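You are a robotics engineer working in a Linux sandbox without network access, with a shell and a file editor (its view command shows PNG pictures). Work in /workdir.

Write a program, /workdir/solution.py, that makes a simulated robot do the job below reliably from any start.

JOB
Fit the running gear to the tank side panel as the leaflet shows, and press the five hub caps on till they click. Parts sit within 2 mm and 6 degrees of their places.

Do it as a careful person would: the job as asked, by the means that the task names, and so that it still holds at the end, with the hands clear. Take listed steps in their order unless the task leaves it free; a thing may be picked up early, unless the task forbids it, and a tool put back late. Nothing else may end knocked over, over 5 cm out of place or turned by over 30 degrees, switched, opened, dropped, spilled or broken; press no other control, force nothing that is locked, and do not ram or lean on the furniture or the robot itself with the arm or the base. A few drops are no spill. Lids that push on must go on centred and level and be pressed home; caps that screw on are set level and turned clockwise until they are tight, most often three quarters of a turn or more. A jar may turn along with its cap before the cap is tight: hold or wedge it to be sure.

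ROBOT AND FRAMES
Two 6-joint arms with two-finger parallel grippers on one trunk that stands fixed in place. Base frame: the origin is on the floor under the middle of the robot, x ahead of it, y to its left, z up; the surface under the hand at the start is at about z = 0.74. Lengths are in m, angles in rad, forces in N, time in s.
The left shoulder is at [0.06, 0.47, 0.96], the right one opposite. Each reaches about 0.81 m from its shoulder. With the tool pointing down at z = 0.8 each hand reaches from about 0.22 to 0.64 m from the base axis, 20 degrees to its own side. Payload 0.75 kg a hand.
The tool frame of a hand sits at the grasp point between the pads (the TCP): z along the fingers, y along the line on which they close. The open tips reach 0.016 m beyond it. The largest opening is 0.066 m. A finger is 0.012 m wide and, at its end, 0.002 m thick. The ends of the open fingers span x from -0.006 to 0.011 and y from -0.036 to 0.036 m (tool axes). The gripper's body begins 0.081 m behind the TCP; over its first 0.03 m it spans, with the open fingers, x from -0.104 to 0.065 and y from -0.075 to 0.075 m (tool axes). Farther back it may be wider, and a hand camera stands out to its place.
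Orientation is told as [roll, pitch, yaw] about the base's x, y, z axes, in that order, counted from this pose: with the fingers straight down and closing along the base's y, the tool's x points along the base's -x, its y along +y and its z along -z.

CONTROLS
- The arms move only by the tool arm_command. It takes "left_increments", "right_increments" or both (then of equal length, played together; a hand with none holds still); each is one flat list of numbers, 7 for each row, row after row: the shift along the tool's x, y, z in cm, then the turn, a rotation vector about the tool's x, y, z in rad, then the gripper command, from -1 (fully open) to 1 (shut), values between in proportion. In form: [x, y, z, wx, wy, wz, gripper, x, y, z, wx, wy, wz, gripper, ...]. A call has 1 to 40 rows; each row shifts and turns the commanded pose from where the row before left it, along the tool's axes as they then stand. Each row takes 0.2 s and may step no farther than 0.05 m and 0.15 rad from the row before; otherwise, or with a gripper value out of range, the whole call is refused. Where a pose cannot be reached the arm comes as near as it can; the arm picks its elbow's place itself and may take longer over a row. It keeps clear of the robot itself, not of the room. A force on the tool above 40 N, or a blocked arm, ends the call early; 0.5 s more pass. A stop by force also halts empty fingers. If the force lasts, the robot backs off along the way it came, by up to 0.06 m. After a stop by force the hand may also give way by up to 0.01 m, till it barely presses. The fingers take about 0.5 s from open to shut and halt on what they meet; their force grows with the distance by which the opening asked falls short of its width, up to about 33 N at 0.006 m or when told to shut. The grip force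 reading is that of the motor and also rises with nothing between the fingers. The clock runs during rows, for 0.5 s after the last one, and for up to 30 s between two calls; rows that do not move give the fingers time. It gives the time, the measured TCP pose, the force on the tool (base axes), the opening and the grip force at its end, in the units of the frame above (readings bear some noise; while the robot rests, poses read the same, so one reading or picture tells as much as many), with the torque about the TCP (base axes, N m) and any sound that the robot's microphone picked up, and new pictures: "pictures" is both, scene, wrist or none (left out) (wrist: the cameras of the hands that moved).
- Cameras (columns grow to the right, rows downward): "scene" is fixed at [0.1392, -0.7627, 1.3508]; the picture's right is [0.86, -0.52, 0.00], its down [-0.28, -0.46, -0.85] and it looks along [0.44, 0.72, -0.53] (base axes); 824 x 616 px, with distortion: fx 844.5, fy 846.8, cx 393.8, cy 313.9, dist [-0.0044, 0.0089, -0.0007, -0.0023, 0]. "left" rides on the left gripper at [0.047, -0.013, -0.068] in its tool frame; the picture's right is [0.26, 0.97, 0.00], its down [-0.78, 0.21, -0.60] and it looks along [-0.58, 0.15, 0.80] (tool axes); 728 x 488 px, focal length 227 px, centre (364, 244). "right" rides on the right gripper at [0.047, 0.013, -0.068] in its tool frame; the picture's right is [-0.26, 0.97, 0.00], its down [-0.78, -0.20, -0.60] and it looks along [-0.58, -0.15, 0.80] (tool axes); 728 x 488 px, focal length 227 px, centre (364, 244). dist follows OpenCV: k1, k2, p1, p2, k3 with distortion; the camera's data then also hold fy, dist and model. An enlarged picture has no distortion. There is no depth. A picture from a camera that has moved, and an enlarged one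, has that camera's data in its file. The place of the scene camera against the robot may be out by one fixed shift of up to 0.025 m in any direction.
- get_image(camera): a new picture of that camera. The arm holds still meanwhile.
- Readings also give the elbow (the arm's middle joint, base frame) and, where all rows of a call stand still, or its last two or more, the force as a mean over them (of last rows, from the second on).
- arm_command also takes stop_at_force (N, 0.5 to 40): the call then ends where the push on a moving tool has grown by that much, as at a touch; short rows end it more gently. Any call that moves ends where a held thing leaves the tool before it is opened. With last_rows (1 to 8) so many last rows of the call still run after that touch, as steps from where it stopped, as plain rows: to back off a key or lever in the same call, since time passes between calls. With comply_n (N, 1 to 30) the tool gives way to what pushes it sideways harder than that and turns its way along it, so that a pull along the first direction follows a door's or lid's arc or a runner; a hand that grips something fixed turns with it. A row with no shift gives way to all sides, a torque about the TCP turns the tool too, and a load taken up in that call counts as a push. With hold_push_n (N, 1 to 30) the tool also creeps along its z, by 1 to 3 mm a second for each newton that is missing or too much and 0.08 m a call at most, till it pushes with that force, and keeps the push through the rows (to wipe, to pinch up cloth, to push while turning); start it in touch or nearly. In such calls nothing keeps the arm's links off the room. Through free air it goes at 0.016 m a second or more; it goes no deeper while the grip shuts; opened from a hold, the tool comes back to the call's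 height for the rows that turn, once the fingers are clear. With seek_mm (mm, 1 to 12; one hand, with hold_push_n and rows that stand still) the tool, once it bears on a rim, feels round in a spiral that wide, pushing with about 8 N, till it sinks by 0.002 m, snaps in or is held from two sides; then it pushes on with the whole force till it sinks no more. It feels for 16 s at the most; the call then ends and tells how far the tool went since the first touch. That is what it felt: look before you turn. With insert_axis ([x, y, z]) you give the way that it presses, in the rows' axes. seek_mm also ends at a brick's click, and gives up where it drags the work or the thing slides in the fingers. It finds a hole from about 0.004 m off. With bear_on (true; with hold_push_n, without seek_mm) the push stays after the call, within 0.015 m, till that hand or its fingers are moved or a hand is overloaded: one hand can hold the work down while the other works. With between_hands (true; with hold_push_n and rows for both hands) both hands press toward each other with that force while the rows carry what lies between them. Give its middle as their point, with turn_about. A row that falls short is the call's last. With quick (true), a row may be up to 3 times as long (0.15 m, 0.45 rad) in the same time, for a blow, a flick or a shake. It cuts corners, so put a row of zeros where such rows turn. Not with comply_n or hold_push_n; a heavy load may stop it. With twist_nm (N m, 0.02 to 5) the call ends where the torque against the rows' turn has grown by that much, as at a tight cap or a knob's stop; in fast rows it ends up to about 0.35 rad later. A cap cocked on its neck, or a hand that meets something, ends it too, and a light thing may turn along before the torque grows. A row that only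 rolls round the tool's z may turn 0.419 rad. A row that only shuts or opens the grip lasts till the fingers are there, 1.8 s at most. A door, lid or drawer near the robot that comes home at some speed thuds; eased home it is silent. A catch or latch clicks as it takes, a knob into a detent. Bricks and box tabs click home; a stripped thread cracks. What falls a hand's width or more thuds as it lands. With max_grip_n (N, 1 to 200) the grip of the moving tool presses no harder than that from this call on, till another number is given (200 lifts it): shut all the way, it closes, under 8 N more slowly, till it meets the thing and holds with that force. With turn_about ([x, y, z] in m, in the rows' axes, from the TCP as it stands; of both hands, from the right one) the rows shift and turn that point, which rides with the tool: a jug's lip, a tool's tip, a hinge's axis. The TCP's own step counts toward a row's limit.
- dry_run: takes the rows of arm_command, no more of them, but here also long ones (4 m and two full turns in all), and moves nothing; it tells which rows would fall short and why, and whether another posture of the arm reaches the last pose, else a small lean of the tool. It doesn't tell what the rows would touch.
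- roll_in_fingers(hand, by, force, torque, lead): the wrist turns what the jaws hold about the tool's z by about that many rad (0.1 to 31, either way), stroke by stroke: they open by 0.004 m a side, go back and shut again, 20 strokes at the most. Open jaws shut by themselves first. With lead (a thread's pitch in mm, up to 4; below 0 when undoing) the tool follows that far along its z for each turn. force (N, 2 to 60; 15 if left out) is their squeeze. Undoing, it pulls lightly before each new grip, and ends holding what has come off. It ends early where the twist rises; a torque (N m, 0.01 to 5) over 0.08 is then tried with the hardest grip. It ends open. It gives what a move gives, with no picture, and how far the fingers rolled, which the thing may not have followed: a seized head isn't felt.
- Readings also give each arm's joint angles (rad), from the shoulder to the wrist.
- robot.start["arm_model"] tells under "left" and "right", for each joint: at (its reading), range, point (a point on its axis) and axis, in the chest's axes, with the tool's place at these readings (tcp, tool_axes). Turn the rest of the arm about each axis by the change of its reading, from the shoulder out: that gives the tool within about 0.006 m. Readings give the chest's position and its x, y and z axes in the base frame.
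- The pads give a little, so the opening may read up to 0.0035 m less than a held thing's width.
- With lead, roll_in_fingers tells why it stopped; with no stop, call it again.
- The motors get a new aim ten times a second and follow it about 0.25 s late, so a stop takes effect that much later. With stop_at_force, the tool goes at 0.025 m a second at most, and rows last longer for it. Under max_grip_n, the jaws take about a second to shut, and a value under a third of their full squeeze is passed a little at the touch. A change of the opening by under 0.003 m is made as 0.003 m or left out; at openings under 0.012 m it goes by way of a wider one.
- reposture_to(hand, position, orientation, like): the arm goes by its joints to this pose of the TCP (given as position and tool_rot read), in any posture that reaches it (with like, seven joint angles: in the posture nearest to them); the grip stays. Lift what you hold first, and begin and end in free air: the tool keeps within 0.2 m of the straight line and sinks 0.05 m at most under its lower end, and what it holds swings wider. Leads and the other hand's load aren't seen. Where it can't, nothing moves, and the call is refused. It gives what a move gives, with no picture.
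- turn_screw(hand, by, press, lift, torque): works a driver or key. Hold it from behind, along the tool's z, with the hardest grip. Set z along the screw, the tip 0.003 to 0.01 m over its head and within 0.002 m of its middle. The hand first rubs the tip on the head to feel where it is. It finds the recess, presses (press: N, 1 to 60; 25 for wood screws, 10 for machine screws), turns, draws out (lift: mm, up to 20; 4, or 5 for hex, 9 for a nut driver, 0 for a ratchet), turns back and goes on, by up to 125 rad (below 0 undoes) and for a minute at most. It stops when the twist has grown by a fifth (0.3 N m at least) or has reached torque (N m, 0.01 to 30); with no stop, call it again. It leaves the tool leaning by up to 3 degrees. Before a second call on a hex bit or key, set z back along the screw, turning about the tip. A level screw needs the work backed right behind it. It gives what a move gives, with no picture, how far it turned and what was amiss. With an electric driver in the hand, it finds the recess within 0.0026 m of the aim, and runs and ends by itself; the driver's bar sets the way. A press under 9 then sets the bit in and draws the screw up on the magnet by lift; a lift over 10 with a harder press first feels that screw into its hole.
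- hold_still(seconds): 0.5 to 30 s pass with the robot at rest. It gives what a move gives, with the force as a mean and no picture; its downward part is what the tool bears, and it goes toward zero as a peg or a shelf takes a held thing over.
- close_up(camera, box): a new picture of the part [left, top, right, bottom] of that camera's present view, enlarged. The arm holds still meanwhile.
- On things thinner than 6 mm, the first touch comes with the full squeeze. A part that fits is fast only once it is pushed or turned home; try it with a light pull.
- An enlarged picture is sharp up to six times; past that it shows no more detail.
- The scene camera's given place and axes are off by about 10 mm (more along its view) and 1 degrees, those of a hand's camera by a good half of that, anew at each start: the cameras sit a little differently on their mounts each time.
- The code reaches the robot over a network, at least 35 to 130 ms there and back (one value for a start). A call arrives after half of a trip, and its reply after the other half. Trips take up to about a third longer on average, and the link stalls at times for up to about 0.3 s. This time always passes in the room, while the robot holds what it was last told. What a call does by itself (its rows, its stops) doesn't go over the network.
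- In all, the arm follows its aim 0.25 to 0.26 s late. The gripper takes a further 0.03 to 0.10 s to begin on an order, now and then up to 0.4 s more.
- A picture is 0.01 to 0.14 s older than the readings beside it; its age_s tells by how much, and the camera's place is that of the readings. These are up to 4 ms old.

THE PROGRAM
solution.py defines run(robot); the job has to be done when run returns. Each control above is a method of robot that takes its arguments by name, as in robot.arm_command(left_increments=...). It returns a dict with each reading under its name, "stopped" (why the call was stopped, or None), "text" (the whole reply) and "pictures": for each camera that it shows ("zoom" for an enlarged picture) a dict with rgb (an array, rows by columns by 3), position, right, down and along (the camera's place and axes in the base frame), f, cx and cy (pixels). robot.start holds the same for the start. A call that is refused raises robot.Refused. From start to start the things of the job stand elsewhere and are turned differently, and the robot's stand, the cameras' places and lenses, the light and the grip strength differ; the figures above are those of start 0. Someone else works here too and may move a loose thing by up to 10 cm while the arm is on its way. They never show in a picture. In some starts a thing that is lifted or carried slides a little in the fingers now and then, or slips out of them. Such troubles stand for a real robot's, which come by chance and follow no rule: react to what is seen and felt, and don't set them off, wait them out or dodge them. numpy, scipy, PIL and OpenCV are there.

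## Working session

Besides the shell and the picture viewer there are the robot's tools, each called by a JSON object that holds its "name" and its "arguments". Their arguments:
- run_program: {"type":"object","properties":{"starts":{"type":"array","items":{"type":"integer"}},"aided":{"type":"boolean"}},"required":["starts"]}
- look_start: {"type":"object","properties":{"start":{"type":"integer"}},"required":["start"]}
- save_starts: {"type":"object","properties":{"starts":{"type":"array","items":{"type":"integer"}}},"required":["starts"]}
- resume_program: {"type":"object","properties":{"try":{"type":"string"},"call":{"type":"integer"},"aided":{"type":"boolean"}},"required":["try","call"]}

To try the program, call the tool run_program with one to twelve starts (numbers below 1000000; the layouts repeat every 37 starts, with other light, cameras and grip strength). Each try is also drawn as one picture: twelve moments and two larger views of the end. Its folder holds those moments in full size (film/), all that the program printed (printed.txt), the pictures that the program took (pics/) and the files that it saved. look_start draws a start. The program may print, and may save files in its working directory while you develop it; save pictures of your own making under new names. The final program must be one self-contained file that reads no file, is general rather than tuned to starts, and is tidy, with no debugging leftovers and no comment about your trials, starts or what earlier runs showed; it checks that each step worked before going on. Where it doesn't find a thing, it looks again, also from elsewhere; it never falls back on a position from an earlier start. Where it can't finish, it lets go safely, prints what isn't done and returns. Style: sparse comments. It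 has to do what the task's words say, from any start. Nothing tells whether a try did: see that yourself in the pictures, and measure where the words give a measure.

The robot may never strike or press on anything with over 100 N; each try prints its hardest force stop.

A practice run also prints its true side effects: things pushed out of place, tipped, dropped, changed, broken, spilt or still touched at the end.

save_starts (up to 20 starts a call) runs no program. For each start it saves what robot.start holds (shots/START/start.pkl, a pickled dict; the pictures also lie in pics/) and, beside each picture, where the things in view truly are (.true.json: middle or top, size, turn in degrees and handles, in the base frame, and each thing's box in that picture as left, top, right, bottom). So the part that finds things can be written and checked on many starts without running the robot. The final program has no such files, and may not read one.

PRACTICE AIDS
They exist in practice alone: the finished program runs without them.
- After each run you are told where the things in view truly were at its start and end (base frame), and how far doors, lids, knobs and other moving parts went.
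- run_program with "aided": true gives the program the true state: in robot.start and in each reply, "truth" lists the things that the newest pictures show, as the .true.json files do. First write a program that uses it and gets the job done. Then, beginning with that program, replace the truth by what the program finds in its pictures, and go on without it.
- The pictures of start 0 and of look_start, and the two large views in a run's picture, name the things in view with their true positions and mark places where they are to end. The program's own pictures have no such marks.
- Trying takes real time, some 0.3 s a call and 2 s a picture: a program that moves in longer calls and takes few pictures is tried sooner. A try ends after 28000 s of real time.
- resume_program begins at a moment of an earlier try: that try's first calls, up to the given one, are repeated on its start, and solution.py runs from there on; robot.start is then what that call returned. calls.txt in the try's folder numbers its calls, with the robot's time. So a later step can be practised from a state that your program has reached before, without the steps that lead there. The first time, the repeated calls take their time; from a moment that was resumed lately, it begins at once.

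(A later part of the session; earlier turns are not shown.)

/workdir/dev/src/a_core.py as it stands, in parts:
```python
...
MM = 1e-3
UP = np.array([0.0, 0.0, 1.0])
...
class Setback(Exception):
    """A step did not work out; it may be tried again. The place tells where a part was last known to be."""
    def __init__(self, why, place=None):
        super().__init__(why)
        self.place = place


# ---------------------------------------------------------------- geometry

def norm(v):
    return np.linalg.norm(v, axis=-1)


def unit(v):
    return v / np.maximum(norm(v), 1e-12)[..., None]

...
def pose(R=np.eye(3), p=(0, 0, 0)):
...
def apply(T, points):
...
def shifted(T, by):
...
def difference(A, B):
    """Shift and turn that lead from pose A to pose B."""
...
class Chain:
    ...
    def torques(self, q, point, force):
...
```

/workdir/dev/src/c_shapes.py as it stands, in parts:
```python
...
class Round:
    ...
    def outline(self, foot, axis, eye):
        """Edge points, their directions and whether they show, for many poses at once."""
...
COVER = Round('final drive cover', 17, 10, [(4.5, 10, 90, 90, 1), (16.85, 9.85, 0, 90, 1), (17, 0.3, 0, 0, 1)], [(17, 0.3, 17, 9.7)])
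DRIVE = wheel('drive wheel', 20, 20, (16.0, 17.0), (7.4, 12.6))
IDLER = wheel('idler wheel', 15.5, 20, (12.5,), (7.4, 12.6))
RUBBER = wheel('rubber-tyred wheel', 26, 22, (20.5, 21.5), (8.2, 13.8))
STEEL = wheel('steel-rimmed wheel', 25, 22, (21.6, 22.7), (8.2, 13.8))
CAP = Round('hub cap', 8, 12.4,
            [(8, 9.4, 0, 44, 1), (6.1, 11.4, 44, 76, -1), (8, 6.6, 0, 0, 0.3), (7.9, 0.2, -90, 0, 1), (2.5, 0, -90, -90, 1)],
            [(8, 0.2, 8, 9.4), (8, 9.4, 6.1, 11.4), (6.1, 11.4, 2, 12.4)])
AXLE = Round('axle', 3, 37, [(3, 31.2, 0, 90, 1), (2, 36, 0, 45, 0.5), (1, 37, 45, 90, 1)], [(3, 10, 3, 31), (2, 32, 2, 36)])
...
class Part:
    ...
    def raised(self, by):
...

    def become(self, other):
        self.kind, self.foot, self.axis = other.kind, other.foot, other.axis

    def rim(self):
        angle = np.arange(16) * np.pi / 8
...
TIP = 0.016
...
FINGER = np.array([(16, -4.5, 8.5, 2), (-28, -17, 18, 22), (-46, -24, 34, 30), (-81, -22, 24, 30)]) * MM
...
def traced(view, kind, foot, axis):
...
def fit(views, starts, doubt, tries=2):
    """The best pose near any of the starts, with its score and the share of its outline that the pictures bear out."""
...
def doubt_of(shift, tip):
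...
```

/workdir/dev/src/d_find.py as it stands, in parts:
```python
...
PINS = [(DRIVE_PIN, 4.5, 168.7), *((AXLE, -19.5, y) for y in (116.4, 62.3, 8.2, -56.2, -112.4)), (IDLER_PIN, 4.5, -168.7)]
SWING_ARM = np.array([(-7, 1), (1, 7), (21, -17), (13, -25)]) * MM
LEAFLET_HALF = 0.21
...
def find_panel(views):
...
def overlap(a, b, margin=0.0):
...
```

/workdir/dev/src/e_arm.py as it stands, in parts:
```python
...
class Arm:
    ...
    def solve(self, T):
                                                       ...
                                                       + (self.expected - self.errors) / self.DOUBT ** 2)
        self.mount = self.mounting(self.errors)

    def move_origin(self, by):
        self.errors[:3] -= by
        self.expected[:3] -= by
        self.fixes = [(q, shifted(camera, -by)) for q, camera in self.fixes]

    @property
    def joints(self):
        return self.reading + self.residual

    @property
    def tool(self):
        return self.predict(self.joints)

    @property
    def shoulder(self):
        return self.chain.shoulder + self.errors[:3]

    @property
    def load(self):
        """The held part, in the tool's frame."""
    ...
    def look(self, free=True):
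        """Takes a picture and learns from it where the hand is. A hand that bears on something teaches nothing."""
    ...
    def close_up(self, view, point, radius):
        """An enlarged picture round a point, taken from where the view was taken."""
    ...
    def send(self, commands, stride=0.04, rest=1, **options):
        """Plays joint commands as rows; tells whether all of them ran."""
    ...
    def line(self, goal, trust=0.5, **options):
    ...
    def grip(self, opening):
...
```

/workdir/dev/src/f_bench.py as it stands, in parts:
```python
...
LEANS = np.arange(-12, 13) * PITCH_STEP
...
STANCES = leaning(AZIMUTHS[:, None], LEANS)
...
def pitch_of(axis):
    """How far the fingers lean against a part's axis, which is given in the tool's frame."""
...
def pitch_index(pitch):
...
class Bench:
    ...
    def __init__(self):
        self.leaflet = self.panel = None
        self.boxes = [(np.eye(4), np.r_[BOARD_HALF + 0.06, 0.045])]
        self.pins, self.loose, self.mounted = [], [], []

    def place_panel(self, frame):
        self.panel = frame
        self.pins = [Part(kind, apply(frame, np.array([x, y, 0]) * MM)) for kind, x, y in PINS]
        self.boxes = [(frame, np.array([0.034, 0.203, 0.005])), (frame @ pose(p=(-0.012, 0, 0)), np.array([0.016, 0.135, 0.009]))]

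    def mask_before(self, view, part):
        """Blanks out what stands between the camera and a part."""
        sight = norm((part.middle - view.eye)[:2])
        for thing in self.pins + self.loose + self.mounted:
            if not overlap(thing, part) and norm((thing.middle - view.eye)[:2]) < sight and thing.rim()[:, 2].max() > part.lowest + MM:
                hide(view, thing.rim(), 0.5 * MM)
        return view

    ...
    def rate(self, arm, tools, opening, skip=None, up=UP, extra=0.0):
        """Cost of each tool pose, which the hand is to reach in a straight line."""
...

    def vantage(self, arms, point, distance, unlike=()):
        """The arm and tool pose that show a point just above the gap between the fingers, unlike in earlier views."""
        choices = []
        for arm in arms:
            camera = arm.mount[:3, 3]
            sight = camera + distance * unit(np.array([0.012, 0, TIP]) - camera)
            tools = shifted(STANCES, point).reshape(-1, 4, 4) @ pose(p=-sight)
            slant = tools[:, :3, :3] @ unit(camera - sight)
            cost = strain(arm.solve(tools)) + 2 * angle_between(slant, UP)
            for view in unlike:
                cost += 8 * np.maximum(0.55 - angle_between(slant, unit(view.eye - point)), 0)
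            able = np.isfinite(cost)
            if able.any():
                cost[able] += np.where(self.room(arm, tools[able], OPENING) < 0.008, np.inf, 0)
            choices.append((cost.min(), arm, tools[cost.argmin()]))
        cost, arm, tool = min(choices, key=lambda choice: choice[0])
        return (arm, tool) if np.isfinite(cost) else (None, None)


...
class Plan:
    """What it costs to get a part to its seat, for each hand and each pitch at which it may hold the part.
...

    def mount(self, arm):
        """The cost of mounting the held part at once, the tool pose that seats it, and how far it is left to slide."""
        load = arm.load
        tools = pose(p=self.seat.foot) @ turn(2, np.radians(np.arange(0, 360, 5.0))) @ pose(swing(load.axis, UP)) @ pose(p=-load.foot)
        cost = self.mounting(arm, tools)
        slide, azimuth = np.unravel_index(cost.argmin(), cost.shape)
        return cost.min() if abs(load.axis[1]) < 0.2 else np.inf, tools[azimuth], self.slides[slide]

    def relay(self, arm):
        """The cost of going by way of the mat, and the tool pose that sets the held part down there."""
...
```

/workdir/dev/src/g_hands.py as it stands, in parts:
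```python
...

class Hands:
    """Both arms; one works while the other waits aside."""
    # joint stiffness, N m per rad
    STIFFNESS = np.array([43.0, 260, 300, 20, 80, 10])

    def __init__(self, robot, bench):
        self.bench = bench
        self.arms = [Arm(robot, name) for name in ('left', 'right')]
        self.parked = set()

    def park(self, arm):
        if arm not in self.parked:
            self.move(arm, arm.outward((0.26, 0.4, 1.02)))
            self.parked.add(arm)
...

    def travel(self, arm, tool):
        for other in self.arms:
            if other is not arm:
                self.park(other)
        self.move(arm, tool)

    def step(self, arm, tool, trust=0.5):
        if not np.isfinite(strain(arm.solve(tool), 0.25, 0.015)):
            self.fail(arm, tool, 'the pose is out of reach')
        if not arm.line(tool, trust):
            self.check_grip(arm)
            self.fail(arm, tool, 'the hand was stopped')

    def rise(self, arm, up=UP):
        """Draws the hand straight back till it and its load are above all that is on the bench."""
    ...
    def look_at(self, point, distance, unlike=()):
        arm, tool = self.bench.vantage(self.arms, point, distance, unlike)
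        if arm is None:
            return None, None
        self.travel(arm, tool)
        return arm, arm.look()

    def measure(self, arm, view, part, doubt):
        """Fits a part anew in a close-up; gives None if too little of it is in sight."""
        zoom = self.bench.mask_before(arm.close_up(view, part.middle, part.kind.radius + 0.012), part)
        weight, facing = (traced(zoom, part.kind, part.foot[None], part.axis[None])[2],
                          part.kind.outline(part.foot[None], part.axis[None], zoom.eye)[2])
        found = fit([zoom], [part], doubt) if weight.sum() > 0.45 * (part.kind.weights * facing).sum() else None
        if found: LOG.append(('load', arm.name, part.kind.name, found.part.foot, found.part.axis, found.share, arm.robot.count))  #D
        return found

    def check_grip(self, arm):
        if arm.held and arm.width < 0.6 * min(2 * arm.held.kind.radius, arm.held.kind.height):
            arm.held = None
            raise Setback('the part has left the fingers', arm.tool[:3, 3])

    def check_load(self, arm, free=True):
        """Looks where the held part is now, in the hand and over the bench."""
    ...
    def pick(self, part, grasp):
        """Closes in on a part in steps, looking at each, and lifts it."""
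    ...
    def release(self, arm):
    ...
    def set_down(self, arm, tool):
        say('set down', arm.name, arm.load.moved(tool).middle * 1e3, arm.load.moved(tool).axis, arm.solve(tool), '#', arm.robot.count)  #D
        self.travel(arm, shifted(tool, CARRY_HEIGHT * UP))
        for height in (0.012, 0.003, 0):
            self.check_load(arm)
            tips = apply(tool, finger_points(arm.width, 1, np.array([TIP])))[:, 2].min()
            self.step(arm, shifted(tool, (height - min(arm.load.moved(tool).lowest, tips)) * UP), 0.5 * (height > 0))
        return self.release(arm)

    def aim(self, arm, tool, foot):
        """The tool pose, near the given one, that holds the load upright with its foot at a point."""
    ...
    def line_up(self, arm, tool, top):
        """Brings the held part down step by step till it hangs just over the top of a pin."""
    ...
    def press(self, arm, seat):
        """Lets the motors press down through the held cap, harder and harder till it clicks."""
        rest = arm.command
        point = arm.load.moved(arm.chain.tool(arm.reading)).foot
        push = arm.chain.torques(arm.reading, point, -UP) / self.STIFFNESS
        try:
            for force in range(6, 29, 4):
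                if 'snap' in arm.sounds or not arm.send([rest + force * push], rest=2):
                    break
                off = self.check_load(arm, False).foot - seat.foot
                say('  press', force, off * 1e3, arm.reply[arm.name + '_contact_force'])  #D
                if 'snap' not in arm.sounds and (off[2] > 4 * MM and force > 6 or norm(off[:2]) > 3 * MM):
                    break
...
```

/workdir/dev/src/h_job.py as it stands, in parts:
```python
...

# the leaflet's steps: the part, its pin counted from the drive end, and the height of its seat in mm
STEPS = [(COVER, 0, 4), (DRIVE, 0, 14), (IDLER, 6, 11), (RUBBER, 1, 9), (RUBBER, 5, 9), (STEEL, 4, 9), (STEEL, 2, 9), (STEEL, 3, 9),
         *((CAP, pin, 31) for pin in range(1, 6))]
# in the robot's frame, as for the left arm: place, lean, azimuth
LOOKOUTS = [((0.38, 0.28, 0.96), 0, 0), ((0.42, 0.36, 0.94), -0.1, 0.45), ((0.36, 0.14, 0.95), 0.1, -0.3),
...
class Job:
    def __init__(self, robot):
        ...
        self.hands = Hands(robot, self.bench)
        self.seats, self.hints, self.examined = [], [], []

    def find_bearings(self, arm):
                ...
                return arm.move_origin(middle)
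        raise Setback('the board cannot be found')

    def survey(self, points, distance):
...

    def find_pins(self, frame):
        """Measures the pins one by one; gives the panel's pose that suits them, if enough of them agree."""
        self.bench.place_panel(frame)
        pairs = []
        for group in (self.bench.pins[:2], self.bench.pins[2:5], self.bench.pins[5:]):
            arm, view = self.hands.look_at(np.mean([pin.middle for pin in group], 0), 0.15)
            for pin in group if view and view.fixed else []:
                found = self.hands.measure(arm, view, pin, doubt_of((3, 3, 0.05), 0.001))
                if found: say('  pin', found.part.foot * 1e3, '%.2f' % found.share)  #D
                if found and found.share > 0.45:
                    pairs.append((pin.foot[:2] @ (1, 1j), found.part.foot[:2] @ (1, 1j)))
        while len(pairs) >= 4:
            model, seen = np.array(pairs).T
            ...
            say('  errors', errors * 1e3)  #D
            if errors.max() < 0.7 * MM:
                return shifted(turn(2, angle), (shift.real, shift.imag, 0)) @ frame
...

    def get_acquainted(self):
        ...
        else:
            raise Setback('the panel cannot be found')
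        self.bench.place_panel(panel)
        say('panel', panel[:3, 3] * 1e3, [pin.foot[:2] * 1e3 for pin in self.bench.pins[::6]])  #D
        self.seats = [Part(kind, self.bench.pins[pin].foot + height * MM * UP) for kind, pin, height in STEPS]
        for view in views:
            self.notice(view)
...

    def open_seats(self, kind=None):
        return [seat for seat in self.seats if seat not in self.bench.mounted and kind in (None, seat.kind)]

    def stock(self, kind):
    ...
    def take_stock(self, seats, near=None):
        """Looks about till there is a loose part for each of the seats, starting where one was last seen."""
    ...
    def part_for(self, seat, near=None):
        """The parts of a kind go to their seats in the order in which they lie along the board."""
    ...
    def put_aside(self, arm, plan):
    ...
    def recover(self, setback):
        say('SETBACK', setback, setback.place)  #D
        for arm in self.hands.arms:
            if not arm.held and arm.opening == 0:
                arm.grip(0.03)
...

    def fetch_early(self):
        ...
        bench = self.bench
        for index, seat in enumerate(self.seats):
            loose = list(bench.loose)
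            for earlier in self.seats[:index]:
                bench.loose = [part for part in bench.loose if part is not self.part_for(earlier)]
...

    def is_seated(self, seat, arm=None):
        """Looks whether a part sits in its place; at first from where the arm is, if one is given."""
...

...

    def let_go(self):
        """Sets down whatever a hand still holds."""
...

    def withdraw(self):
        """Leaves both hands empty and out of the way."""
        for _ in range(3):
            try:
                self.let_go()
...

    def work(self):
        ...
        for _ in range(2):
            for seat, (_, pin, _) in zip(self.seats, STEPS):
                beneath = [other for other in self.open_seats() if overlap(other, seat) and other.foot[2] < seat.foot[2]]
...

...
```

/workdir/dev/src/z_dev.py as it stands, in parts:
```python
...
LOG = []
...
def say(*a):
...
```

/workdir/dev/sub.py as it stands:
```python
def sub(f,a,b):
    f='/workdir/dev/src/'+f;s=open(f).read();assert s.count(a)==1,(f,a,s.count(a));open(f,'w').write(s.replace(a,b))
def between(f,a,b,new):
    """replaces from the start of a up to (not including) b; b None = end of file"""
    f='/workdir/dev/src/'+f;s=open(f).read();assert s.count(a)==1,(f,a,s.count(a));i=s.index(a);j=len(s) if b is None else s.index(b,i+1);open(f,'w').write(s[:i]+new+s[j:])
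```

```bash
cd /workdir/dev; python3 t34.py 016 2>&1 | tail -60
```

```text
wheels 90 bad 13
 over mean [-0.08 -0.05  2.82] sd [0.43 0.46 1.64]  shift mean [0.2  0.03] sd [0.8  0.56] in [ -0.13  -0.03 -11.77] [0.54 0.32 1.24]
[[-0.49 -0.09  1.33  1.7  -0.44 -3.13  1.    0.71  1.  ]
 [ 0.28  0.53  5.51  1.74 -0.13 -2.89  1.    0.79  1.  ]
 [-0.22  0.36  5.39  1.57  0.36 -2.41 -1.    1.16  1.  ]
 [ 0.71 -0.09  5.46  2.07  0.19 -2.4  -1.    0.76  1.  ]
 [ 0.17  0.57  3.07  1.48  0.04 -6.52 -1.    0.81  0.  ]
 [ 0.48  0.77  1.3   1.   -0.01 -2.37 -1.    0.73  1.  ]
 [ 0.94 -0.54  3.18  1.61 -0.12 -1.72 -1.    1.    1.  ]
 [ 0.18  0.34  2.69  1.12  0.33 -2.55 -1.    1.2   1.  ]
 [ 0.54 -0.55  0.98  2.51 -0.14 -1.75 -1.    0.91  1.  ]
 [ 0.27 -0.6   2.92  0.76  0.06 -6.63  1.    0.8   0.  ]
 [ 0.01  0.54  1.82  0.77  0.05 -6.49 -1.    0.54  0.  ]
 [-0.13 -0.59  4.81  1.15 -0.26 -6.42 -1.    0.76  0.  ]
 [ 0.74  0.15  1.41  3.06  0.16 -1.35 -1.    0.75  0.  ]]
caps 50 bad 10
 over mean [-0.11 -0.03  2.97] sd [0.43 0.48 1.96]  shift mean [0.31 0.05] sd [0.75 0.53] in [ 0.03 -0.01  1.21] [0.48 0.27 0.45]
[[-0.29  0.24  2.56  2.42  0.41  5.27  1.    0.98  0.  ]
 [-0.19 -0.27  5.81  0.34  0.05  4.18  1.    0.98  0.  ]
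 [ 0.35  0.72  2.36  1.06  0.68  4.96  1.    0.97  0.  ]
 [-0.11 -0.47  4.58  1.42  0.18  4.71  1.    0.72  0.  ]
 [ 0.06 -0.87  3.39  1.03 -0.39  4.17 -1.    0.8   0.  ]
 [ 0.17 -0.84  4.19 -0.72 -0.41  4.39 -1.    0.84  0.  ]
 [-0.61 -0.16  0.89  0.27  0.17  4.02 -1.    0.82  0.  ]
 [-0.03  0.85 -0.1   1.    0.75  5.02  1.    0.79  0.  ]
 [-0.2   0.64  4.24  1.09 -0.15  4.63  1.    0.88  0.  ]
 [-0.49  0.37 -1.57  1.01  0.06  4.44  1.    0.62  0.  ]]
overs [ 0  0  0 47 38 22  0  9 13  7  0  1  3]
idler 10 [0.12 0.05 0.23 0.11 0.85] [0.36 0.34 0.17 0.05 0.02] [-0.26 -0.44 -0.23  0.    0.82] [0.94 0.61 0.4  0.2  0.88]
hub 45 [-0.12 -0.12  0.41  0.81  0.79] [0.37 0.4  0.31 0.36 0.17] [-0.96 -0.69 -0.31  0.2   0.33] [0.73 1.06 1.47 1.7  0.94]
drive 10 [ 0.14 -0.18  0.2   0.21  0.9 ] [0.5  0.41 0.1  0.1  0.04] [-0.54 -0.73  0.08  0.1   0.85] [0.95 0.36 0.44 0.4  0.96]
rubber 18 [-0.24  0.03  0.17  0.24  0.87] [0.34 0.31 0.17 0.08 0.02] [-0.99 -0.55 -0.35  0.1   0.84] [0.29 0.74 0.4  0.3  0.91]
steel 27 [-0.03 -0.01  0.1   0.45  0.8 ] [0.43 0.36 0.22 0.3  0.05] [-0.87 -0.65 -0.5   0.2   0.72] [0.77 0.6  0.35 1.2  0.89]
final 12 [ 0.15 -0.17  0.37  0.97  0.83] [0.4  0.36 0.07 0.18 0.03] [-0.35 -0.77  0.23  0.7   0.77] [0.82 0.28 0.5  1.2  0.86]
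```

```bash
cd /workdir/dev; python3 t33.py 016 900 | cut -c1-420; grep -n -E "^mount|  in |SETBACK|SEATED" ../runs/016_start76/log.txt | head -40 | cut -c1-150
```

```text
start75 1:[557, 0, 766] y-90 t0 637:[557, 0, 767] y-90 t1 640:[557, 0, 766] y-90 t0
start76 1:[557, 0, 766] y-90 t0 190:[557, 3, 784] y-90 t6 191:[558, 6, 768] y-90 t1 349:[558, 5, 769] y-90 t3 352:[557, 5, 768] y-90 t1 411:[558, 5, 769] y-90 t2 414:[557, 6, 768] y-90 t1 520:[558, 4, 768] y-90 t1 535:[559, 4, 769] y-90 t4 536:[559, 4, 769] y-90 t5 538:[557, 4, 768] y-90 t1 548:[560, 2, 771] y-91 t12 551:[558, 0, 769] y-91 t7 576:[556, -1, 771] y-91 t1 579:[558, 0, 769] y-91 t7 631:[552, 1, 771] y-92
start77 1:[507, -50, 766] y-90 t0
start78 1:[507, -50, 766] y-90 t0 444:[507, -50, 767] y-90 t1 445:[507, -50, 766] y-90 t0 593:[507, -50, 767] y-90 t2 596:[507, -50, 767] y-90 t1 605:[507, -50, 767] y-90 t0
start79 1:[507, -50, 766] y-90 t0 544:[508, -50, 767] y-90 t1 545:[507, -50, 767] y-90 t2 546:[507, -50, 767] y-90 t1 548:[508, -50, 766] y-90 t0
start80 1:[607, 100, 766] y-90 t0 638:[607, 100, 767] y-90 t2 641:[607, 100, 767] y-90 t1 642:[607, 100, 766] y-90 t0
start81 1:[507, 0, 766] y-90 t0 552:[507, 3, 786] y-90 t2 553:[502, 3, 788] y-92 t2 556:[504, 2, 779] y-92 t1 559:[504, 2, 774] y-92 t1 562:[504, -1, 772] y-92 t0 565:[506, -2, 772] y-92 t0 566:[505, -2, 772] y-92 t4 569:[505, -2, 773] y-92 t6 585:[504, 0, 792] y-93 t4 586:[518, 6, 789] y-77 t9 589:[510, 3, 792] y-88 t2 592:[509, 0, 783] y-88 t2 595:[509, 0, 776] y-88 t1 597:[509, 0, 775] y-88 t2 598:[511, -2, 771] y
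start82 1:[557, 50, 766] y-90 t0 204:[558, 50, 769] y-90 t2 217:[559, 50, 769] y-90 t5 220:[559, 50, 769] y-90 t7 489:[558, 50, 766] y-90 t0 774:[557, 51, 767] y-90 t1 780:[557, 51, 767] y-90 t0 787:[553, 53, 785] y-91 t2 788:[399, 23, 785] y-84 t7 791:[404, 17, 766] y-86 t0 794:[408, 12, 766] y-86 t0
start83 1:[607, -50, 766] y-90 t0
start84 1:[557, -50, 766] y-90 t0 146:[558, -50, 767] y-90 t1 149:[557, -50, 766] y-90 t0
start85 1:[607, 50, 766] y-90 t0 613:[607, 49, 767] y-90 t2 616:[606, 49, 768] y-90 t3 619:[607, 49, 767] y-90 t2 620:[607, 49, 766] y-90 t0
start86 1:[507, -50, 766] y-90 t0
60:mount final drive cover [ 79.92 169.2    4.  ] cost 1.3 0.005 [-0.54  1.14  0.86  0.01  0.95 -0.  ]
78:  in [ -0.21  -0.57 -10.84]
79:  SEATED final drive cover [ 0.29 -0.03  0.46] tilt 1.1 0.84 # 159
88:mount drive wheel [ 79.92 169.2   14.  ] cost 0.3 0 [-0.54  0.98  1.16 -0.01  0.59  0.04]
97:  in [ 1.53 -0.5  -2.41]
98:SETBACK the part does not go on its pin None
99:mount drive wheel [ 79.92 169.2   14.  ] cost 1.4 0 [-0.41  0.99  1.2  -0.66  0.61  1.27]
108:  in [ 3.66 -1.3   2.71]
109:SETBACK the part does not go on its pin None
110:mount drive wheel [ 79.92 169.2   14.  ] cost 1.9 0 [-0.31  1.21  0.82 -0.77  1.14  1.83]
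129:  in [ 4.39 -2.7   3.47]
130:SETBACK the part does not go on its pin None
131:mount drive wheel [ 79.92 169.2   14.  ] cost 2.0 0 [-0.3   1.22  0.82 -0.82  1.15  1.87]
141:  in [ 6.16 -4.02  3.81]
142:SETBACK the part does not go on its pin None
158:mount drive wheel [ 79.92 169.2   14.  ] cost 0.1 0 [-0.54  1.12  0.83 -0.01  1.    0.03]
175:  in [ 1.92 -1.56  2.6 ]
176:SETBACK the part does not go on its pin None
177:mount drive wheel [ 79.92 169.2   14.  ] cost 0.5 0 [-0.53  0.98  1.19 -0.05  0.53  0.02]
190:  in [ 4.67 -2.52  2.44]
191:SETBACK the part does not go on its pin None
192:mount drive wheel [ 79.92 169.2   14.  ] cost 1.6 0 [-0.39  1.01  1.22 -0.83  0.61  1.37]
201:  in [ 5.07 -2.54  3.48]
202:SETBACK the part does not go on its pin None
203:mount drive wheel [ 79.92 169.2   14.  ] cost 1.8 0 [-0.36  1.02  1.23 -0.95  0.65  1.59]
213:  in [ 5.12 -2.58  3.53]
214:SETBACK the part does not go on its pin None
230:mount drive wheel [ 79.92 169.2   14.  ] cost 0.1 0 [-0.54  1.13  0.83 -0.01  1.01  0.05]
239:  in [ 2.25 -1.51  3.04]
240:SETBACK the part does not go on its pin None
241:mount drive wheel [ 79.92 169.2   14.  ] cost 1.3 0 [-0.42  1.    1.19 -0.63  0.6   1.13]
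254:  in [ 4.88 -2.09  2.23]
255:SETBACK the part does not go on its pin None
256:mount drive wheel [ 79.92 169.2   14.  ] cost 2.2 0 [-0.3   1.24  0.82 -0.84  1.15  1.8 ]
282:  in [ 4.97 -4.12  3.63]
283:SETBACK the part does not go on its pin None
284:mount drive wheel [ 79.92 169.2   14.  ] cost 2.2 0 [-0.3   1.24  0.82 -0.85  1.15  1.81]
292:  in [ 4.6  -2.83  3.64]
293:SETBACK the part does not go on its pin None
309:mount drive wheel [ 79.92 169.2   14.  ] cost 0.0 0 [-0.54  1.13  0.83 -0.    1.   -0.01]
```

```bash
cd /workdir/dev; grep -n -E "^mount|  in |SETBACK|SEATED" ../runs/016_start82/log.txt | head -24 | cut -c1-150; grep -E -B1 "  in " ../runs/016_start82/log.txt | head -12 | cut -c1-170
```

```text
86:mount final drive cover [ 80.33 169.03   4.  ] cost 1.4 0.005 [-0.45  1.01  1.12 -0.05  0.76 -0.05]
98:  in [ -0.57  -0.03 -10.62]
99:  SEATED final drive cover [-0.33  0.21  0.39] tilt 0.9 0.84 # 173
106:mount drive wheel [ 80.33 169.03  14.  ] cost 0.2 0 [-0.44  0.95  1.2  -0.06  0.65 -0.02]
117:  in [ 1.15 -0.18 -2.55]
118:SETBACK the part does not go on its pin None
119:mount drive wheel [ 80.33 169.03  14.  ] cost 0.6 0 [-0.45  0.91  1.3   0.01  0.5  -0.12]
129:  in [ 1.48  0.02 -9.14]
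130:  SEATED drive wheel [1.49 0.07 1.68] tilt 2.7 0.33 # 224
131:  SEATED drive wheel [ 2.36 -0.21  1.23] tilt 4.2 0.87 # 227
132:  SEATED drive wheel [ 1.21 -0.33  0.03] tilt 1.1 0.33 # 230
133:SETBACK the part does not sit right [0.08 0.17 0.02]
134:  SEATED drive wheel [ 2.36 -0.19  1.13] tilt 4.2 0.86 # 233
135:  SEATED drive wheel [1.53 0.07 1.91] tilt 6.0 0.67 # 236
136:  SEATED drive wheel [ 1.26 -0.57  0.24] tilt 1.2 0.35 # 239
281:mount idler wheel [  80.92 -168.37   11.  ] cost 0.5 0 [ 0.62  1.19  0.73 -0.03  0.97  0.  ]
293:  in [  0.73  -0.34 -11.58]
294:  SEATED idler wheel [ 0.57 -0.29  0.45] tilt 0.2 0.83 # 496
302:mount rubber-tyred wheel [ 56.42 116.69   9.  ] cost 0.4 0 [-0.55  1.06  0.98 -0.05  0.92  0.02]
312:  in [ -0.43   0.07 -11.96]
313:  SEATED rubber-tyred wheel [-0.12  0.22 -0.12] tilt 0.2 0.82 # 533
320:mount rubber-tyred wheel [  56.82 -112.11    9.  ] cost 1.7 0 [0.6  1.18 0.82 0.43 0.82 2.08]
328:  in [ 0.77  1.06 -6.57]
329:SETBACK the part does not go on its pin None
  load [ 2.   -0.27 12.91] [13.14  0.26] share 0.73  w 32.7 at [ 79.77 169.    23.38] tilt 0.1 # 168
  in [ -0.57  -0.03 -10.62]
--
  load [ 3.43 -0.31  8.45] [23.3   0.44] share 0.81  w 38.1 at [ 81.48 168.86  31.45] tilt 4.2 # 203
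  in [ 1.15 -0.18 -2.55]
--
  load [ 3.42 -0.29  8.47] [23.32  0.47] share 0.79  w 38.1 at [ 81.81 169.05  24.86] tilt 0.6 # 219
  in [ 1.48  0.02 -9.14]
--
  load [ 1.07 -0.24  8.67] [13.18  0.07] share 0.76  w 29.7 at [  81.65 -168.7    20.42] tilt 0.1 # 491
  in [  0.73  -0.34 -11.58]
--
```

```bash
cd /workdir/dev; cat t32.py; python3 - <<'E'
import pickle,glob,collections
c=collections.Counter()
for r in sorted(glob.glob('/workdir/runs/016_*')):
    d=pickle.load(open(r+'/log.pkl','rb'))
    for k,(n,kw,rep) in enumerate(d['calls'][:1600],1):
        if rep.get('heard') or 'heard' in rep.get('text','').lower(): c[(n,str(rep.get('heard')))]+=1
print(c)
d=pickle.load(open('/workdir/runs/016_start81/log.pkl','rb'))
for k in (1,2,3,4,5,6): print(d['calls'][k][0], list(d['calls'][k][2].keys()))
E
grep -n -E "^mount hub|press|SETBACK|heard" ../runs/016_start81/log.txt | head -24 | cut -c1-150;  grep -n -E "^mount hub|press|SETBACK the cap|heard" ../runs/016_start82/log.txt | head -24 | cut -c1-150
```

```text
import pickle,sys
d=pickle.load(open('/workdir/runs/%s/log.pkl'%sys.argv[1],'rb'))
full=len(sys.argv)>4
for k in range(int(sys.argv[2]),int(sys.argv[3])+1):
    n,kw,r=d['calls'][k-1]
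    if full: print(k,n,kw,'\n',r['text'][:1200]);continue
    a='left' if 'left_increments' in kw else 'right'
    print(k,n,r.get('time_s'),'heard',r.get('heard'),r.get('stopped'),(r.get(a+'_contact_force'),r.get(a+'_finger_force'),len(kw[a+'_increments'])//7) if n=='arm_command' else [l for l in r['text'].split('\n') if 'heard' in l or 'snap' in l])
Counter({('arm_command', 'snap'): 47, ('arm_command', 'pop'): 3, ('arm_command', 'crash'): 1})
arm_command ['stopped', 'text', 'time_s', 'left_position', 'left_tool_rot', 'left_contact_force', 'left_wrist_torque', 'left_width', 'left_finger_force', 'left_joint angles', 'left_elbow', 'right_position', 'right_tool_rot', 'right_contact_force', 'right_wrist_torque', 'right_width', 'right_finger_force', 'right_joint angles', 'right_elbow', "right joints allow a turn about the tool's z of", 'chest position', 'chest axes', 'truth', 'pictures']
reposture_to ['stopped', 'text', 'time_s', 'left_position', 'left_tool_rot', 'left_contact_force', 'left_wrist_torque', 'left_width', 'left_finger_force', 'left_joint angles', 'left_elbow', 'right_position', 'right_tool_rot', 'right_contact_force', 'right_wrist_torque', 'right_width', 'right_finger_force', 'right_joint angles', 'right_elbow', 'chest position', 'chest axes', 'truth', 'pictures']
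arm_command ['stopped', 'text', 'time_s', 'left_position', 'left_tool_rot', 'left_contact_force', 'left_wrist_torque', 'left_width', 'left_finger_force', 'left_joint angles', 'left_elbow', 'right_position', 'right_tool_rot', 'right_contact_force', 'right_wrist_torque', 'right_width', 'right_finger_force', 'right_joint angles', 'right_elbow', "left joints allow a turn about the tool's z of", 'chest position', 'chest axes', 'truth', 'pictures']
get_image ['stopped', 'text', 'taken', 'truth', 'pictures']
arm_command ['stopped', 'text', 'time_s', 'left_position', 'left_tool_rot', 'left_contact_force', 'left_wrist_torque', 'left_width', 'left_finger_force', 'left_joint angles', 'left_elbow', 'right_position', 'right_tool_rot', 'right_contact_force', 'right_wrist_torque', 'right_width', 'right_finger_force', 'right_joint angles', 'right_elbow', "left joints allow a turn about the tool's z of", 'chest position', 'chest axes', 'truth', 'pictures']
get_image ['stopped', 'text', 'taken', 'truth', 'pictures']
246:mount hub cap [ 56.32 116.78  31.  ] cost 2.7 0 [-0.66  1.1   0.81 -0.04  1.22 -1.98]
255:  press 6 [-0.46  0.39  1.61] [1.0, -0.1, 10.6]
257:  press 10 [-0.47  0.22  1.58] [-8.9, 8.2, 13.7]
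258:  heard snap # 496
260:  press 14 [-0.24  0.17  0.76] [1.4, -1.0, 17.9]
268:mount hub cap [56.47 62.68 31.  ] cost 2.6 0 [-0.76  1.11  0.82  0.02  1.02 -0.01]
281:  press 6 [ 0.31 -0.06  4.02] [0.3, 0.5, 14.9]
283:  press 10 [-0.06  0.16 -0.09] [-7.3, 7.3, 13.5]
285:  press 14 [-0.21  0.21  0.01] [1.2, 0.0, 18.3]
288:  press 18 [-0.37  0.3   0.04] [-7.7, 9.0, 21.0]
290:  press 22 [-0.43  0.29  0.16] [7.7, -6.7, 27.3]
292:  press 26 [-0.36  0.27  0.13] [-4.2, 5.3, 29.2]
293:SETBACK the cap does not click None
294:mount hub cap [56.47 62.68 31.  ] cost 5.2 0 [-0.75  1.18  0.67  0.01  1.17  0.04]
305:  press 6 [-0.76 -1.58  3.58] [-4.1, 3.6, 8.4]
307:  press 10 [-1.73 -1.31  2.74] [-10.5, 9.5, 13.2]
309:  press 14 [-1.6  -1.4   2.67] [-2.8, 2.2, 18.0]
311:  press 18 [-1.51 -1.46  2.61] [-11.1, 9.4, 20.5]
313:  press 22 [-1.5  -1.47  2.6 ] [-3.6, 3.1, 24.4]
315:  press 26 [-1.47 -1.51  2.66] [-6.3, 5.8, 29.8]
316:SETBACK the cap does not click None
317:mount hub cap [56.47 62.68 31.  ] cost 6.3 0 [-0.75  1.26  0.51 -0.01  1.32 -0.24]
320:SETBACK the part has slid in the fingers None
321:mount hub cap [56.47 62.68 31.  ] cost 5.4 0 [-0.75  1.11  0.82  0.    1.02 -0.04]
404:mount hub cap [ 56.42 116.69  31.  ] cost 1.7 0 [-0.54  1.16  0.69 -0.08  1.28 -0.03]
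414:  press 6 [-0.49  0.51  1.04] [3.5, -2.8, 11.6]
416:  press 10 [-0.46  0.57  1.01] [2.3, -1.6, 13.0]
417:  heard snap # 722
419:  press 14 [-0.39  0.28  0.07] [-5.6, 2.7, 16.6]
427:mount hub cap [56.52 62.59 31.  ] cost 2.3 0 [-0.62  1.1   0.81 -0.07  1.   -0.01]
446:  press 6 [-0.71  0.26  1.15] [-7.2, 4.5, 9.1]
449:  press 10 [-0.52  0.33  0.97] [7.3, -6.3, 13.6]
452:  press 14 [-0.95  0.42  0.46] [-1.4, 0.1, 14.4]
454:  press 18 [-1.03  0.46  0.55] [4.4, -3.5, 19.1]
457:  press 22 [-1.02  0.48  0.65] [7.1, -6.0, 23.5]
460:  press 26 [-1.06  0.53  0.65] [5.1, -5.2, 25.9]
461:SETBACK the cap does not click None
469:  heard pop # 795
482:mount hub cap [56.52 62.59 31.  ] cost 1.5 0 [-0.62  0.94  1.2  -0.04  0.5  -0.06]
491:  press 6 [ -5.52   4.81 -13.76] [-1.7, 2.4, 2.1]
492:SETBACK the cap does not click None
493:mount hub cap [56.52 62.59 31.  ] cost 1.5 0 [-0.62  0.94  1.19 -0.04  0.51 -0.06]
504:  press 6 [ -5.04   4.18 -10.52] [1.4, -1.6, 3.1]
505:SETBACK the cap does not click None
506:mount hub cap [56.52 62.59 31.  ] cost 1.5 0 [-0.62  0.94  1.2  -0.04  0.5  -0.05]
524:  press 6 [-4.07  5.24 -9.13] [2.0, -0.9, 3.8]
525:SETBACK the cap does not click None
526:mount hub cap [56.52 62.59 31.  ] cost 1.5 0 [-0.62  0.94  1.2  -0.06  0.5  -0.  ]
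```

```bash
cd /workdir/dev; cp -r src /workdir/dev/src_bak1; cat > /tmp/e1.py <<'E'
import sys; sys.path.insert(0,'/workdir/dev')
from sub import *
sub('a_core.py','''        self.place = place

''','''        self.place = place


class Snag(Setback):
    """A part has caught on its pin, which may have shifted the panel."""


class Defeat(Exception):
    """The job cannot be finished."""

''')
# bench keeps the seats
sub('f_bench.py','''        self.pins, self.loose, self.mounted = [], [], []

    def place_panel(self, frame):
        self.panel = frame
        self.pins = [Part(kind, apply(frame, np.array([x, y, 0]) * MM)) for kind, x, y in PINS]
''','''        self.pins, self.seats, self.loose, self.mounted = [], [], [], []

    def place_panel(self, frame):
        pins = [Part(kind, apply(frame, np.array([x, y, 0]) * MM)) for kind, x, y in PINS]
        seats = [Part(kind, pins[pin].foot + height * MM * UP) for kind, pin, height in STEPS]
        for known, new in zip(self.pins + self.seats, pins + seats):
            known.foot = new.foot
        self.panel, self.pins, self.seats = frame, self.pins or pins, self.seats or seats
''')
sub('f_bench.py','''    def mask_before(self''','''    def pin_under(self, seat):
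        return min(self.pins, key=lambda pin: norm((pin.foot - seat.foot)[:2]))

    def landmarks(self):
        """The pins, or the wheels that hide them."""
        return [max([pin] + [part for part in self.mounted if overlap(part, pin)], key=lambda part: part.kind.radius) for pin in self.pins]

    def mask_before(self''')
sub('f_bench.py','''    def vantage(self''','''    def poke(self, arms, part, opening, skip):
        """The arm and tool pose that bring the lower edge of the fingertips on top of a part."""
        edges = np.c_[np.interp(LEANS, (-0.05, 0.05), FINGER[0, 1:3]), 0 * LEANS, TIP + 0 * LEANS]
        tools = (shifted(STANCES, part.top) @ pose(p=-edges)).reshape(-1, 4, 4)
        costs = np.array([self.rate(arm, tools, opening, skip) for arm in arms])
        arm, tool = np.unravel_index(costs.argmin(), costs.shape)
        return (arms[arm], tools[tool]) if np.isfinite(costs.min()) else (None, None)

    def vantage(self''')
sub('c_shapes.py','''    @property
    def tilt(self):''','''    @property
    def top(self):
        return self.foot + self.axis * self.kind.height

    @property
    def tilt(self):''')
sub('c_shapes.py','''    def become(self, other):
        self.kind, self.foot, self.axis = other.kind, other.foot, other.axis

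''','')
sub('d_find.py','''SWING_ARM =''','''# the leaflet's steps: the part, its pin, and the height of its seat
STEPS = [(COVER, 0, 4), (DRIVE, 0, 14), (IDLER, 6, 11), (RUBBER, 1, 9), (RUBBER, 5, 9), (STEEL, 4, 9), (STEEL, 2, 9), (STEEL, 3, 9),
         *((CAP, pin, 31) for pin in range(1, 6))]
SWING_ARM =''')
between('h_job.py',"# the leaflet's steps","# in the robot's frame",'')

# hands
sub('g_hands.py','''    STIFFNESS = np.array([43.0, 260, 300, 20, 80, 10])
''','''    STIFFNESS = np.array([43.0, 260, 300, 20, 80, 10])
    CREEP = 3 * MM
''')
sub('g_hands.py','''        self.parked = set()
''','''        self.parked = set()
        self.deadline = robot.start['time_s'] + PATIENCE
''')
sub('g_hands.py','''    def travel(self, arm, tool):
''','''    def travel(self, arm, tool):
        if arm.reply['time_s'] > self.deadline:
            raise Defeat('it has taken too long')
''')
sub('g_hands.py','''    def step(self, arm, tool, trust=0.5):''','''    def step(self, arm, tool, trust=0.5, **options):''')
sub('g_hands.py','''        if not arm.line(tool, trust):''','''        if not arm.line(tool, trust, **options):''')
between('g_hands.py','    def measure(','    def check_grip','''    def measure(self, arm, view, part, doubt, rises=(0,)):
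        """Fits a part anew in a close-up; gives None if too little of it is in sight."""
        zoom = arm.close_up(view, part.middle + rises[-1] / 2 * UP, part.kind.radius + 0.012 + rises[-1] / 3)
        self.bench.mask_before(zoom, part)
        weight, facing = (traced(zoom, part.kind, part.foot[None], part.axis[None])[2],
                          part.kind.outline(part.foot[None], part.axis[None], zoom.eye)[2])
        if weight.sum() < 0.45 * (part.kind.weights * facing).sum():
            return None
        found = fit([zoom], [part.raised(rise) for rise in rises], doubt)
        LOG.append(('load', arm.name, part.kind.name, found.part.foot, found.part.axis, found.share, arm.robot.count))  #D
        return found

''')
between('g_hands.py','    def mount(self',None,'''    def thread(self, arm, tool, top, throat):
        """Lowers the held part through the throat of its pin, nudging it to the middle where it catches; gives how deep it got."""
        goal = top - (throat + 2.2 * MM) * UP
        for _ in range(4):
            self.step(arm, self.aim(arm, tool, goal), 0, stride=self.CREEP)
            off = self.check_load(arm, False).foot - top
            say('  in', off * 1e3)  #D
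            if off[2] < -throat or norm(off[:2]) > 3.5 * MM:
                break
            goal = goal - np.r_[off[:2], 0.5 * MM]
        return -off[2] if norm(off[:2]) < 3.5 * MM else 0

    def mount(self, arm, tool, seat, slide):
        """Threads the held part on its pin and lets go of it there; a cap is pressed first. Tells whether it clicked.

        A part that is on its pin is never lifted again, for the light panel would come along.
        """
        pin = self.bench.pin_under(seat)
        mouth, throat = np.array((3, 3.3) if seat.kind is CAP else (4, 8.3) if pin.kind is AXLE else (2.4, 4.3)) * MM
        # on contact the arm gives way outward
        top = pin.top + 0.3 * MM * unit((arm.shoulder - pin.top) * (1, 1, 0))
        self.line_up(arm, tool, top + BIAS(arm, top))
        arm.sounds = ''
        depth = self.thread(arm, tool, top, throat)
        if depth < mouth:
            raise Snag('the part does not go on its pin')
        if seat.kind is CAP:
            self.press(arm, arm.load.foot, CLICK_FORCES)
        elif depth > throat:
            self.step(arm, self.aim(arm, tool, seat.foot + slide * UP), 0, stride=1.5 * self.CREEP)
        self.release(arm)
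        return arm.sounds.rfind('snap') > arm.sounds.rfind('pop')

    def press(self, arm, point, forces):
        """Lets the motors press down through a point of the hand, harder each time till something clicks."""
        rest = arm.command
        push = arm.chain.torques(arm.reading, apply(arm.chain.tool(arm.reading), point), -UP) / self.STIFFNESS
        for force in forces:
            say('  press', force, '#', arm.robot.count)  #D
            if 'snap' in arm.sounds or not arm.send([rest + force * push] * 3 + [rest + 4 * push], stride=1.5 * self.CREEP):
                break

    def push_home(self, part, seat):
        """Presses a part down its pin with the fingertips: a cap on its dome, a wheel on both sides of the pin."""
        opening, forces = (0.0, CLICK_FORCES) if part.kind is CAP else (0.02, (6,))
        arm, tool = self.bench.poke(self.arms, part, opening, seat)
        say('push home', part.kind.name, (part.foot - seat.foot) * 1e3, arm and arm.solve(tool))  #D
        if arm is None:
            return
        arm.opening = opening
        self.travel(arm, shifted(tool, 0.025 * UP))
        for height, trust in (0.01, 0.5), (0.004, 0.5), (0.002, 0.5), (-0.001, 0):
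            arm.look()
            say('  poke', difference(tool, arm.tool)[:3] * 1e3, '#', arm.robot.count)  #D
            self.step(arm, shifted(tool, height * UP), trust, stride=self.CREEP)
        arm.sounds = ''
        self.press(arm, apply(np.linalg.inv(tool), part.top), forces)
        self.rise(arm)
        arm.grip(0.04)
''')
sub('g_hands.py','''class Hands:''','''CLICK_FORCES = 14, 20, 26
PATIENCE = 5000
PATIENCE = 2000  #D


class Hands:''')
sub('g_hands.py','top + BIAS(arm, top))','top)')

# job
sub('h_job.py','''        self.seats, self.hints, self.examined = [], [], []
''','''        self.hints, self.examined, self.snags = [], [], 0
''')
sub('h_job.py',"raise Setback('the board cannot be found')","raise Defeat('the board cannot be found')")
between('h_job.py','    def find_pins','        while len(pairs)','''    def find_pins(self, frame):
        """Measures the pins one by one; gives the panel's pose that suits them, if enough of them agree."""
        self.bench.place_panel(frame)
        marks, pairs = self.bench.landmarks(), []
        for group in (marks[:2], marks[2:5], marks[5:]):
            arm, view = self.hands.look_at(np.mean([mark.middle for mark in group], 0), 0.15)
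            for mark in group if view and view.fixed else []:
                found = self.hands.measure(arm, view, mark, doubt_of((3, 3, 0.05), 0.001))
                if found: say('  pin', found.part.foot * 1e3, '%.2f' % found.share)  #D
                if found and found.share > 0.45:
                    pairs.append((mark.foot[:2] @ (1, 1j), found.part.foot[:2] @ (1, 1j)))
''')
sub('h_job.py','errors.max() < 0.7 * MM','errors.max() < (0.9 if self.bench.mounted else 0.7) * MM')
sub('h_job.py',"""raise Setback('the panel cannot be found')
""","""raise Defeat('the panel cannot be found')
""")
sub('h_job.py','''        self.seats = [Part(kind, self.bench.pins[pin].foot + height * MM * UP) for kind, pin, height in STEPS]
''','')
sub('h_job.py','''    def open_seats(self, kind=None):
        return [seat for seat in self.seats if''','''    def check_panel(self):
        """Finds the panel anew, in case it has been shifted."""
        self.snags, known = 0, self.bench.panel
        panel = self.find_pins(known)
        if panel is None:
            rough = find_panel(self.survey([known[:2, 3] + (0, y) for y in (0.16, 0, -0.16)], 0.22))
            panel = None if rough is None else self.find_pins(rough)
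        say('panel moved', None if panel is None else difference(known, panel) * 1e3)  #D
        self.bench.place_panel(known if panel is None else panel)

    def open_seats(self, kind=None):
        return [seat for seat in self.bench.seats if''')
sub('h_job.py','''        for index, seat in enumerate(self.seats):
            loose = list(bench.loose)
            for earlier in self.seats[:index]:''','''        for index, seat in enumerate(bench.seats):
            loose = list(bench.loose)
            for earlier in bench.seats[:index]:''')
sub('h_job.py','''        say('SETBACK', setback, setback.place)  #D
''','''        say('SETBACK', setback, setback.place)  #D
        self.snags += isinstance(setback, Snag)
''')
between('h_job.py','    def is_seated','    def let_go','''    def find_on_pin(self, seat, arm, looks):
        """The part that is on a seat or somewhere above it on its pin; the first look is from where the arm is, if one is given."""
        views, rises = [], np.arange(0, self.bench.pin_under(seat).top[2] - seat.foot[2] + MM, 5 * MM)
        for _ in range(looks):
            arm, view = (arm, arm.look()) if arm and not views else self.hands.look_at(seat.middle, 0.14, views)
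            views += [view] if view else []
            for doubt, heights in ((doubt_of(1, 0.03), (0,)), (doubt_of(2.5, 0.08), rises)) if view else ():
                found = self.hands.measure(arm, view, seat, doubt, heights)
                if found: say('  SEATED', seat.kind.name, (found.part.foot - seat.foot) * 1e3, 'tilt %.1f' % np.degrees(found.part.tilt), '%.2f' % found.share, '#', arm.robot.count)  #D
                if found and found.share > 0.62:
                    return found.part
        return None

    def settle(self, seat, arm=None, clicked=False):
        """Sees to it that a part that was let go over its seat sits right; tells whether it does."""
        for pushes in range(3):
            part = self.find_on_pin(seat, arm, 1 if clicked else 3)
            if part is None:
                return clicked
            if norm((part.foot - seat.foot)[:2]) > 1.3 * MM:
                self.check_panel()
            off = part.foot - seat.foot
            if norm(off[:2]) > 4 * MM:
                return False
            leeway = 1.6 if seat.kind is not CAP else 1.1 if clicked or pushes else -np.inf
            if off[2] < leeway * MM and part.tilt < 0.1 or pushes == 2:
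                return off[2] < 3 * MM
            arm, clicked = None, self.hands.push_home(part, seat)

    def deliver(self, arm, plan):
        """Mounts the held part, or else sets it down; gives the place where it then lies loose."""
        for _ in range(4):
            cost, tool, slide = plan.mount(arm)
            as_planned = cost < plan.onward[arm][pitch_index(pitch_of(arm.load.axis))] + 1.5
            if self.snags > 1 or not (as_planned or cost < plan.relay(arm)[0]):
                break
            say('mount', plan.seat.kind.name, plan.seat.foot * 1e3, 'cost %.1f' % cost, slide, arm.solve(tool))  #D
            try:
                clicked = self.hands.mount(arm, tool, plan.seat, slide)
            except Setback as setback:
                if not arm.held:
                    raise
                self.recover(setback)
                continue
            if self.settle(plan.seat, arm, clicked):
                return None
            raise Snag('the part does not sit right', plan.seat.middle)
        return self.put_aside(arm, plan)

    def carry_out(self, seat):
        near = None
        for _ in range(10):
            try:
                self.let_go()
                if self.snags:
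                    self.check_panel()
                if near is not None and norm((near - seat.foot)[:2]) < 0.03 and self.settle(seat):
                    break
                if near is not None or not self.stock(seat.kind):
                    self.take_stock(self.open_seats(seat.kind), near)
                part = self.part_for(seat, near)
                plan = part and Plan(self.bench, self.hands.arms, part, seat)
                grasp = plan and plan.grasp()
                if not (grasp and grasp.arm):
                    return
                self.hands.pick(part, grasp)
                near = self.deliver(grasp.arm, plan)
                if near is None:
                    break
            except Setback as setback:
                near = self.recover(setback)
        else:
            return
        self.bench.mounted.append(seat)

''')
sub('h_job.py','''        """Leaves both hands empty and out of the way."""
''','''        """Leaves both hands empty and out of the way."""
        self.hands.deadline = np.inf
''')
between('h_job.py','''            for seat, (_, pin, _) in zip''',None,'''            for seat in self.open_seats():
                if not any(overlap(other, seat) and other.foot[2] < seat.foot[2] for other in self.open_seats()):
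                    self.carry_out(seat)
        for seat in list(self.bench.mounted):  #D
            if seat.kind is CAP: self.find_on_pin(seat, None, 1)  #D


def run(robot):
    job = Job(robot)
    try:
        job.work()
    except (Setback, Defeat) as reason:
        print('Giving up:', reason)
    job.withdraw()
    undone = [seat.kind.name for seat in job.open_seats()] if job.bench.seats else ['everything']
    print('Not fitted: ' + ', '.join(undone) if undone else 'All parts are fitted and the caps are pressed home.')
''')
sub('g_hands.py','''        self.release(arm)
        return arm.sounds.rfind('snap') > arm.sounds.rfind('pop')
''','''        self.release(arm)
        return arm.clicked
''')
sub('g_hands.py','''            if 'snap' in arm.sounds or not arm.send''','''            if arm.clicked or not arm.send''')
sub('g_hands.py','''        if arm is None:
            return
        arm.opening = opening''','''        if arm is None:
            return False
        arm.opening = opening''')
sub('g_hands.py','''        arm.grip(0.04)
''','''        arm.grip(0.04)
        return arm.clicked
''')
sub('g_hands.py','''a wheel on both sides of the pin."""''','''a wheel on both sides of the pin.

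        Tells whether it clicked.
        """''')
sub('e_arm.py','''    @property
    def joints(self):''','''    @property
    def clicked(self):
        """Whether a cap has been heard to snap on, and not to pop off again."""
        return self.sounds.rfind('snap') > self.sounds.rfind('pop')

    @property
    def joints(self):''')
E
python3 /tmp/e1.py && ./build.sh x_main.py && python3 -c "import ast;ast.parse(open('/workdir/solution.py').read())" && (python3 -m pyflakes /workdir/solution.py 2>&1 | head); python3 - <<'E'
import pickle
d=pickle.load(open('/workdir/runs/016_start81/log.pkl','rb'));print(list(d['start'].keys()))
E
grep -h -B2 "heard snap" /workdir/runs/016_start{75,77,78,79,80,84,85,86}/log.txt | grep -c . ; grep -h -A3 "heard snap" /workdir/runs/016_start{75,77,78,79,80,84,85,86}/log.txt | grep press | awk '{print $2}' | sort -n | uniq -c
```

```text
python3.13: No module named pyflakes
['stopped', 'text', 'time_s', 'left_position', 'left_tool_rot', 'left_contact_force', 'left_wrist_torque', 'left_width', 'left_finger_force', 'left_joint angles', 'left_elbow', 'right_position', 'right_tool_rot', 'right_contact_force', 'right_wrist_torque', 'right_width', 'right_finger_force', 'right_joint angles', 'right_elbow', 'chest position', 'chest axes', 'truth', 'pictures', 'arm_model']
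159
      6 6
     24 10
     10 14
```

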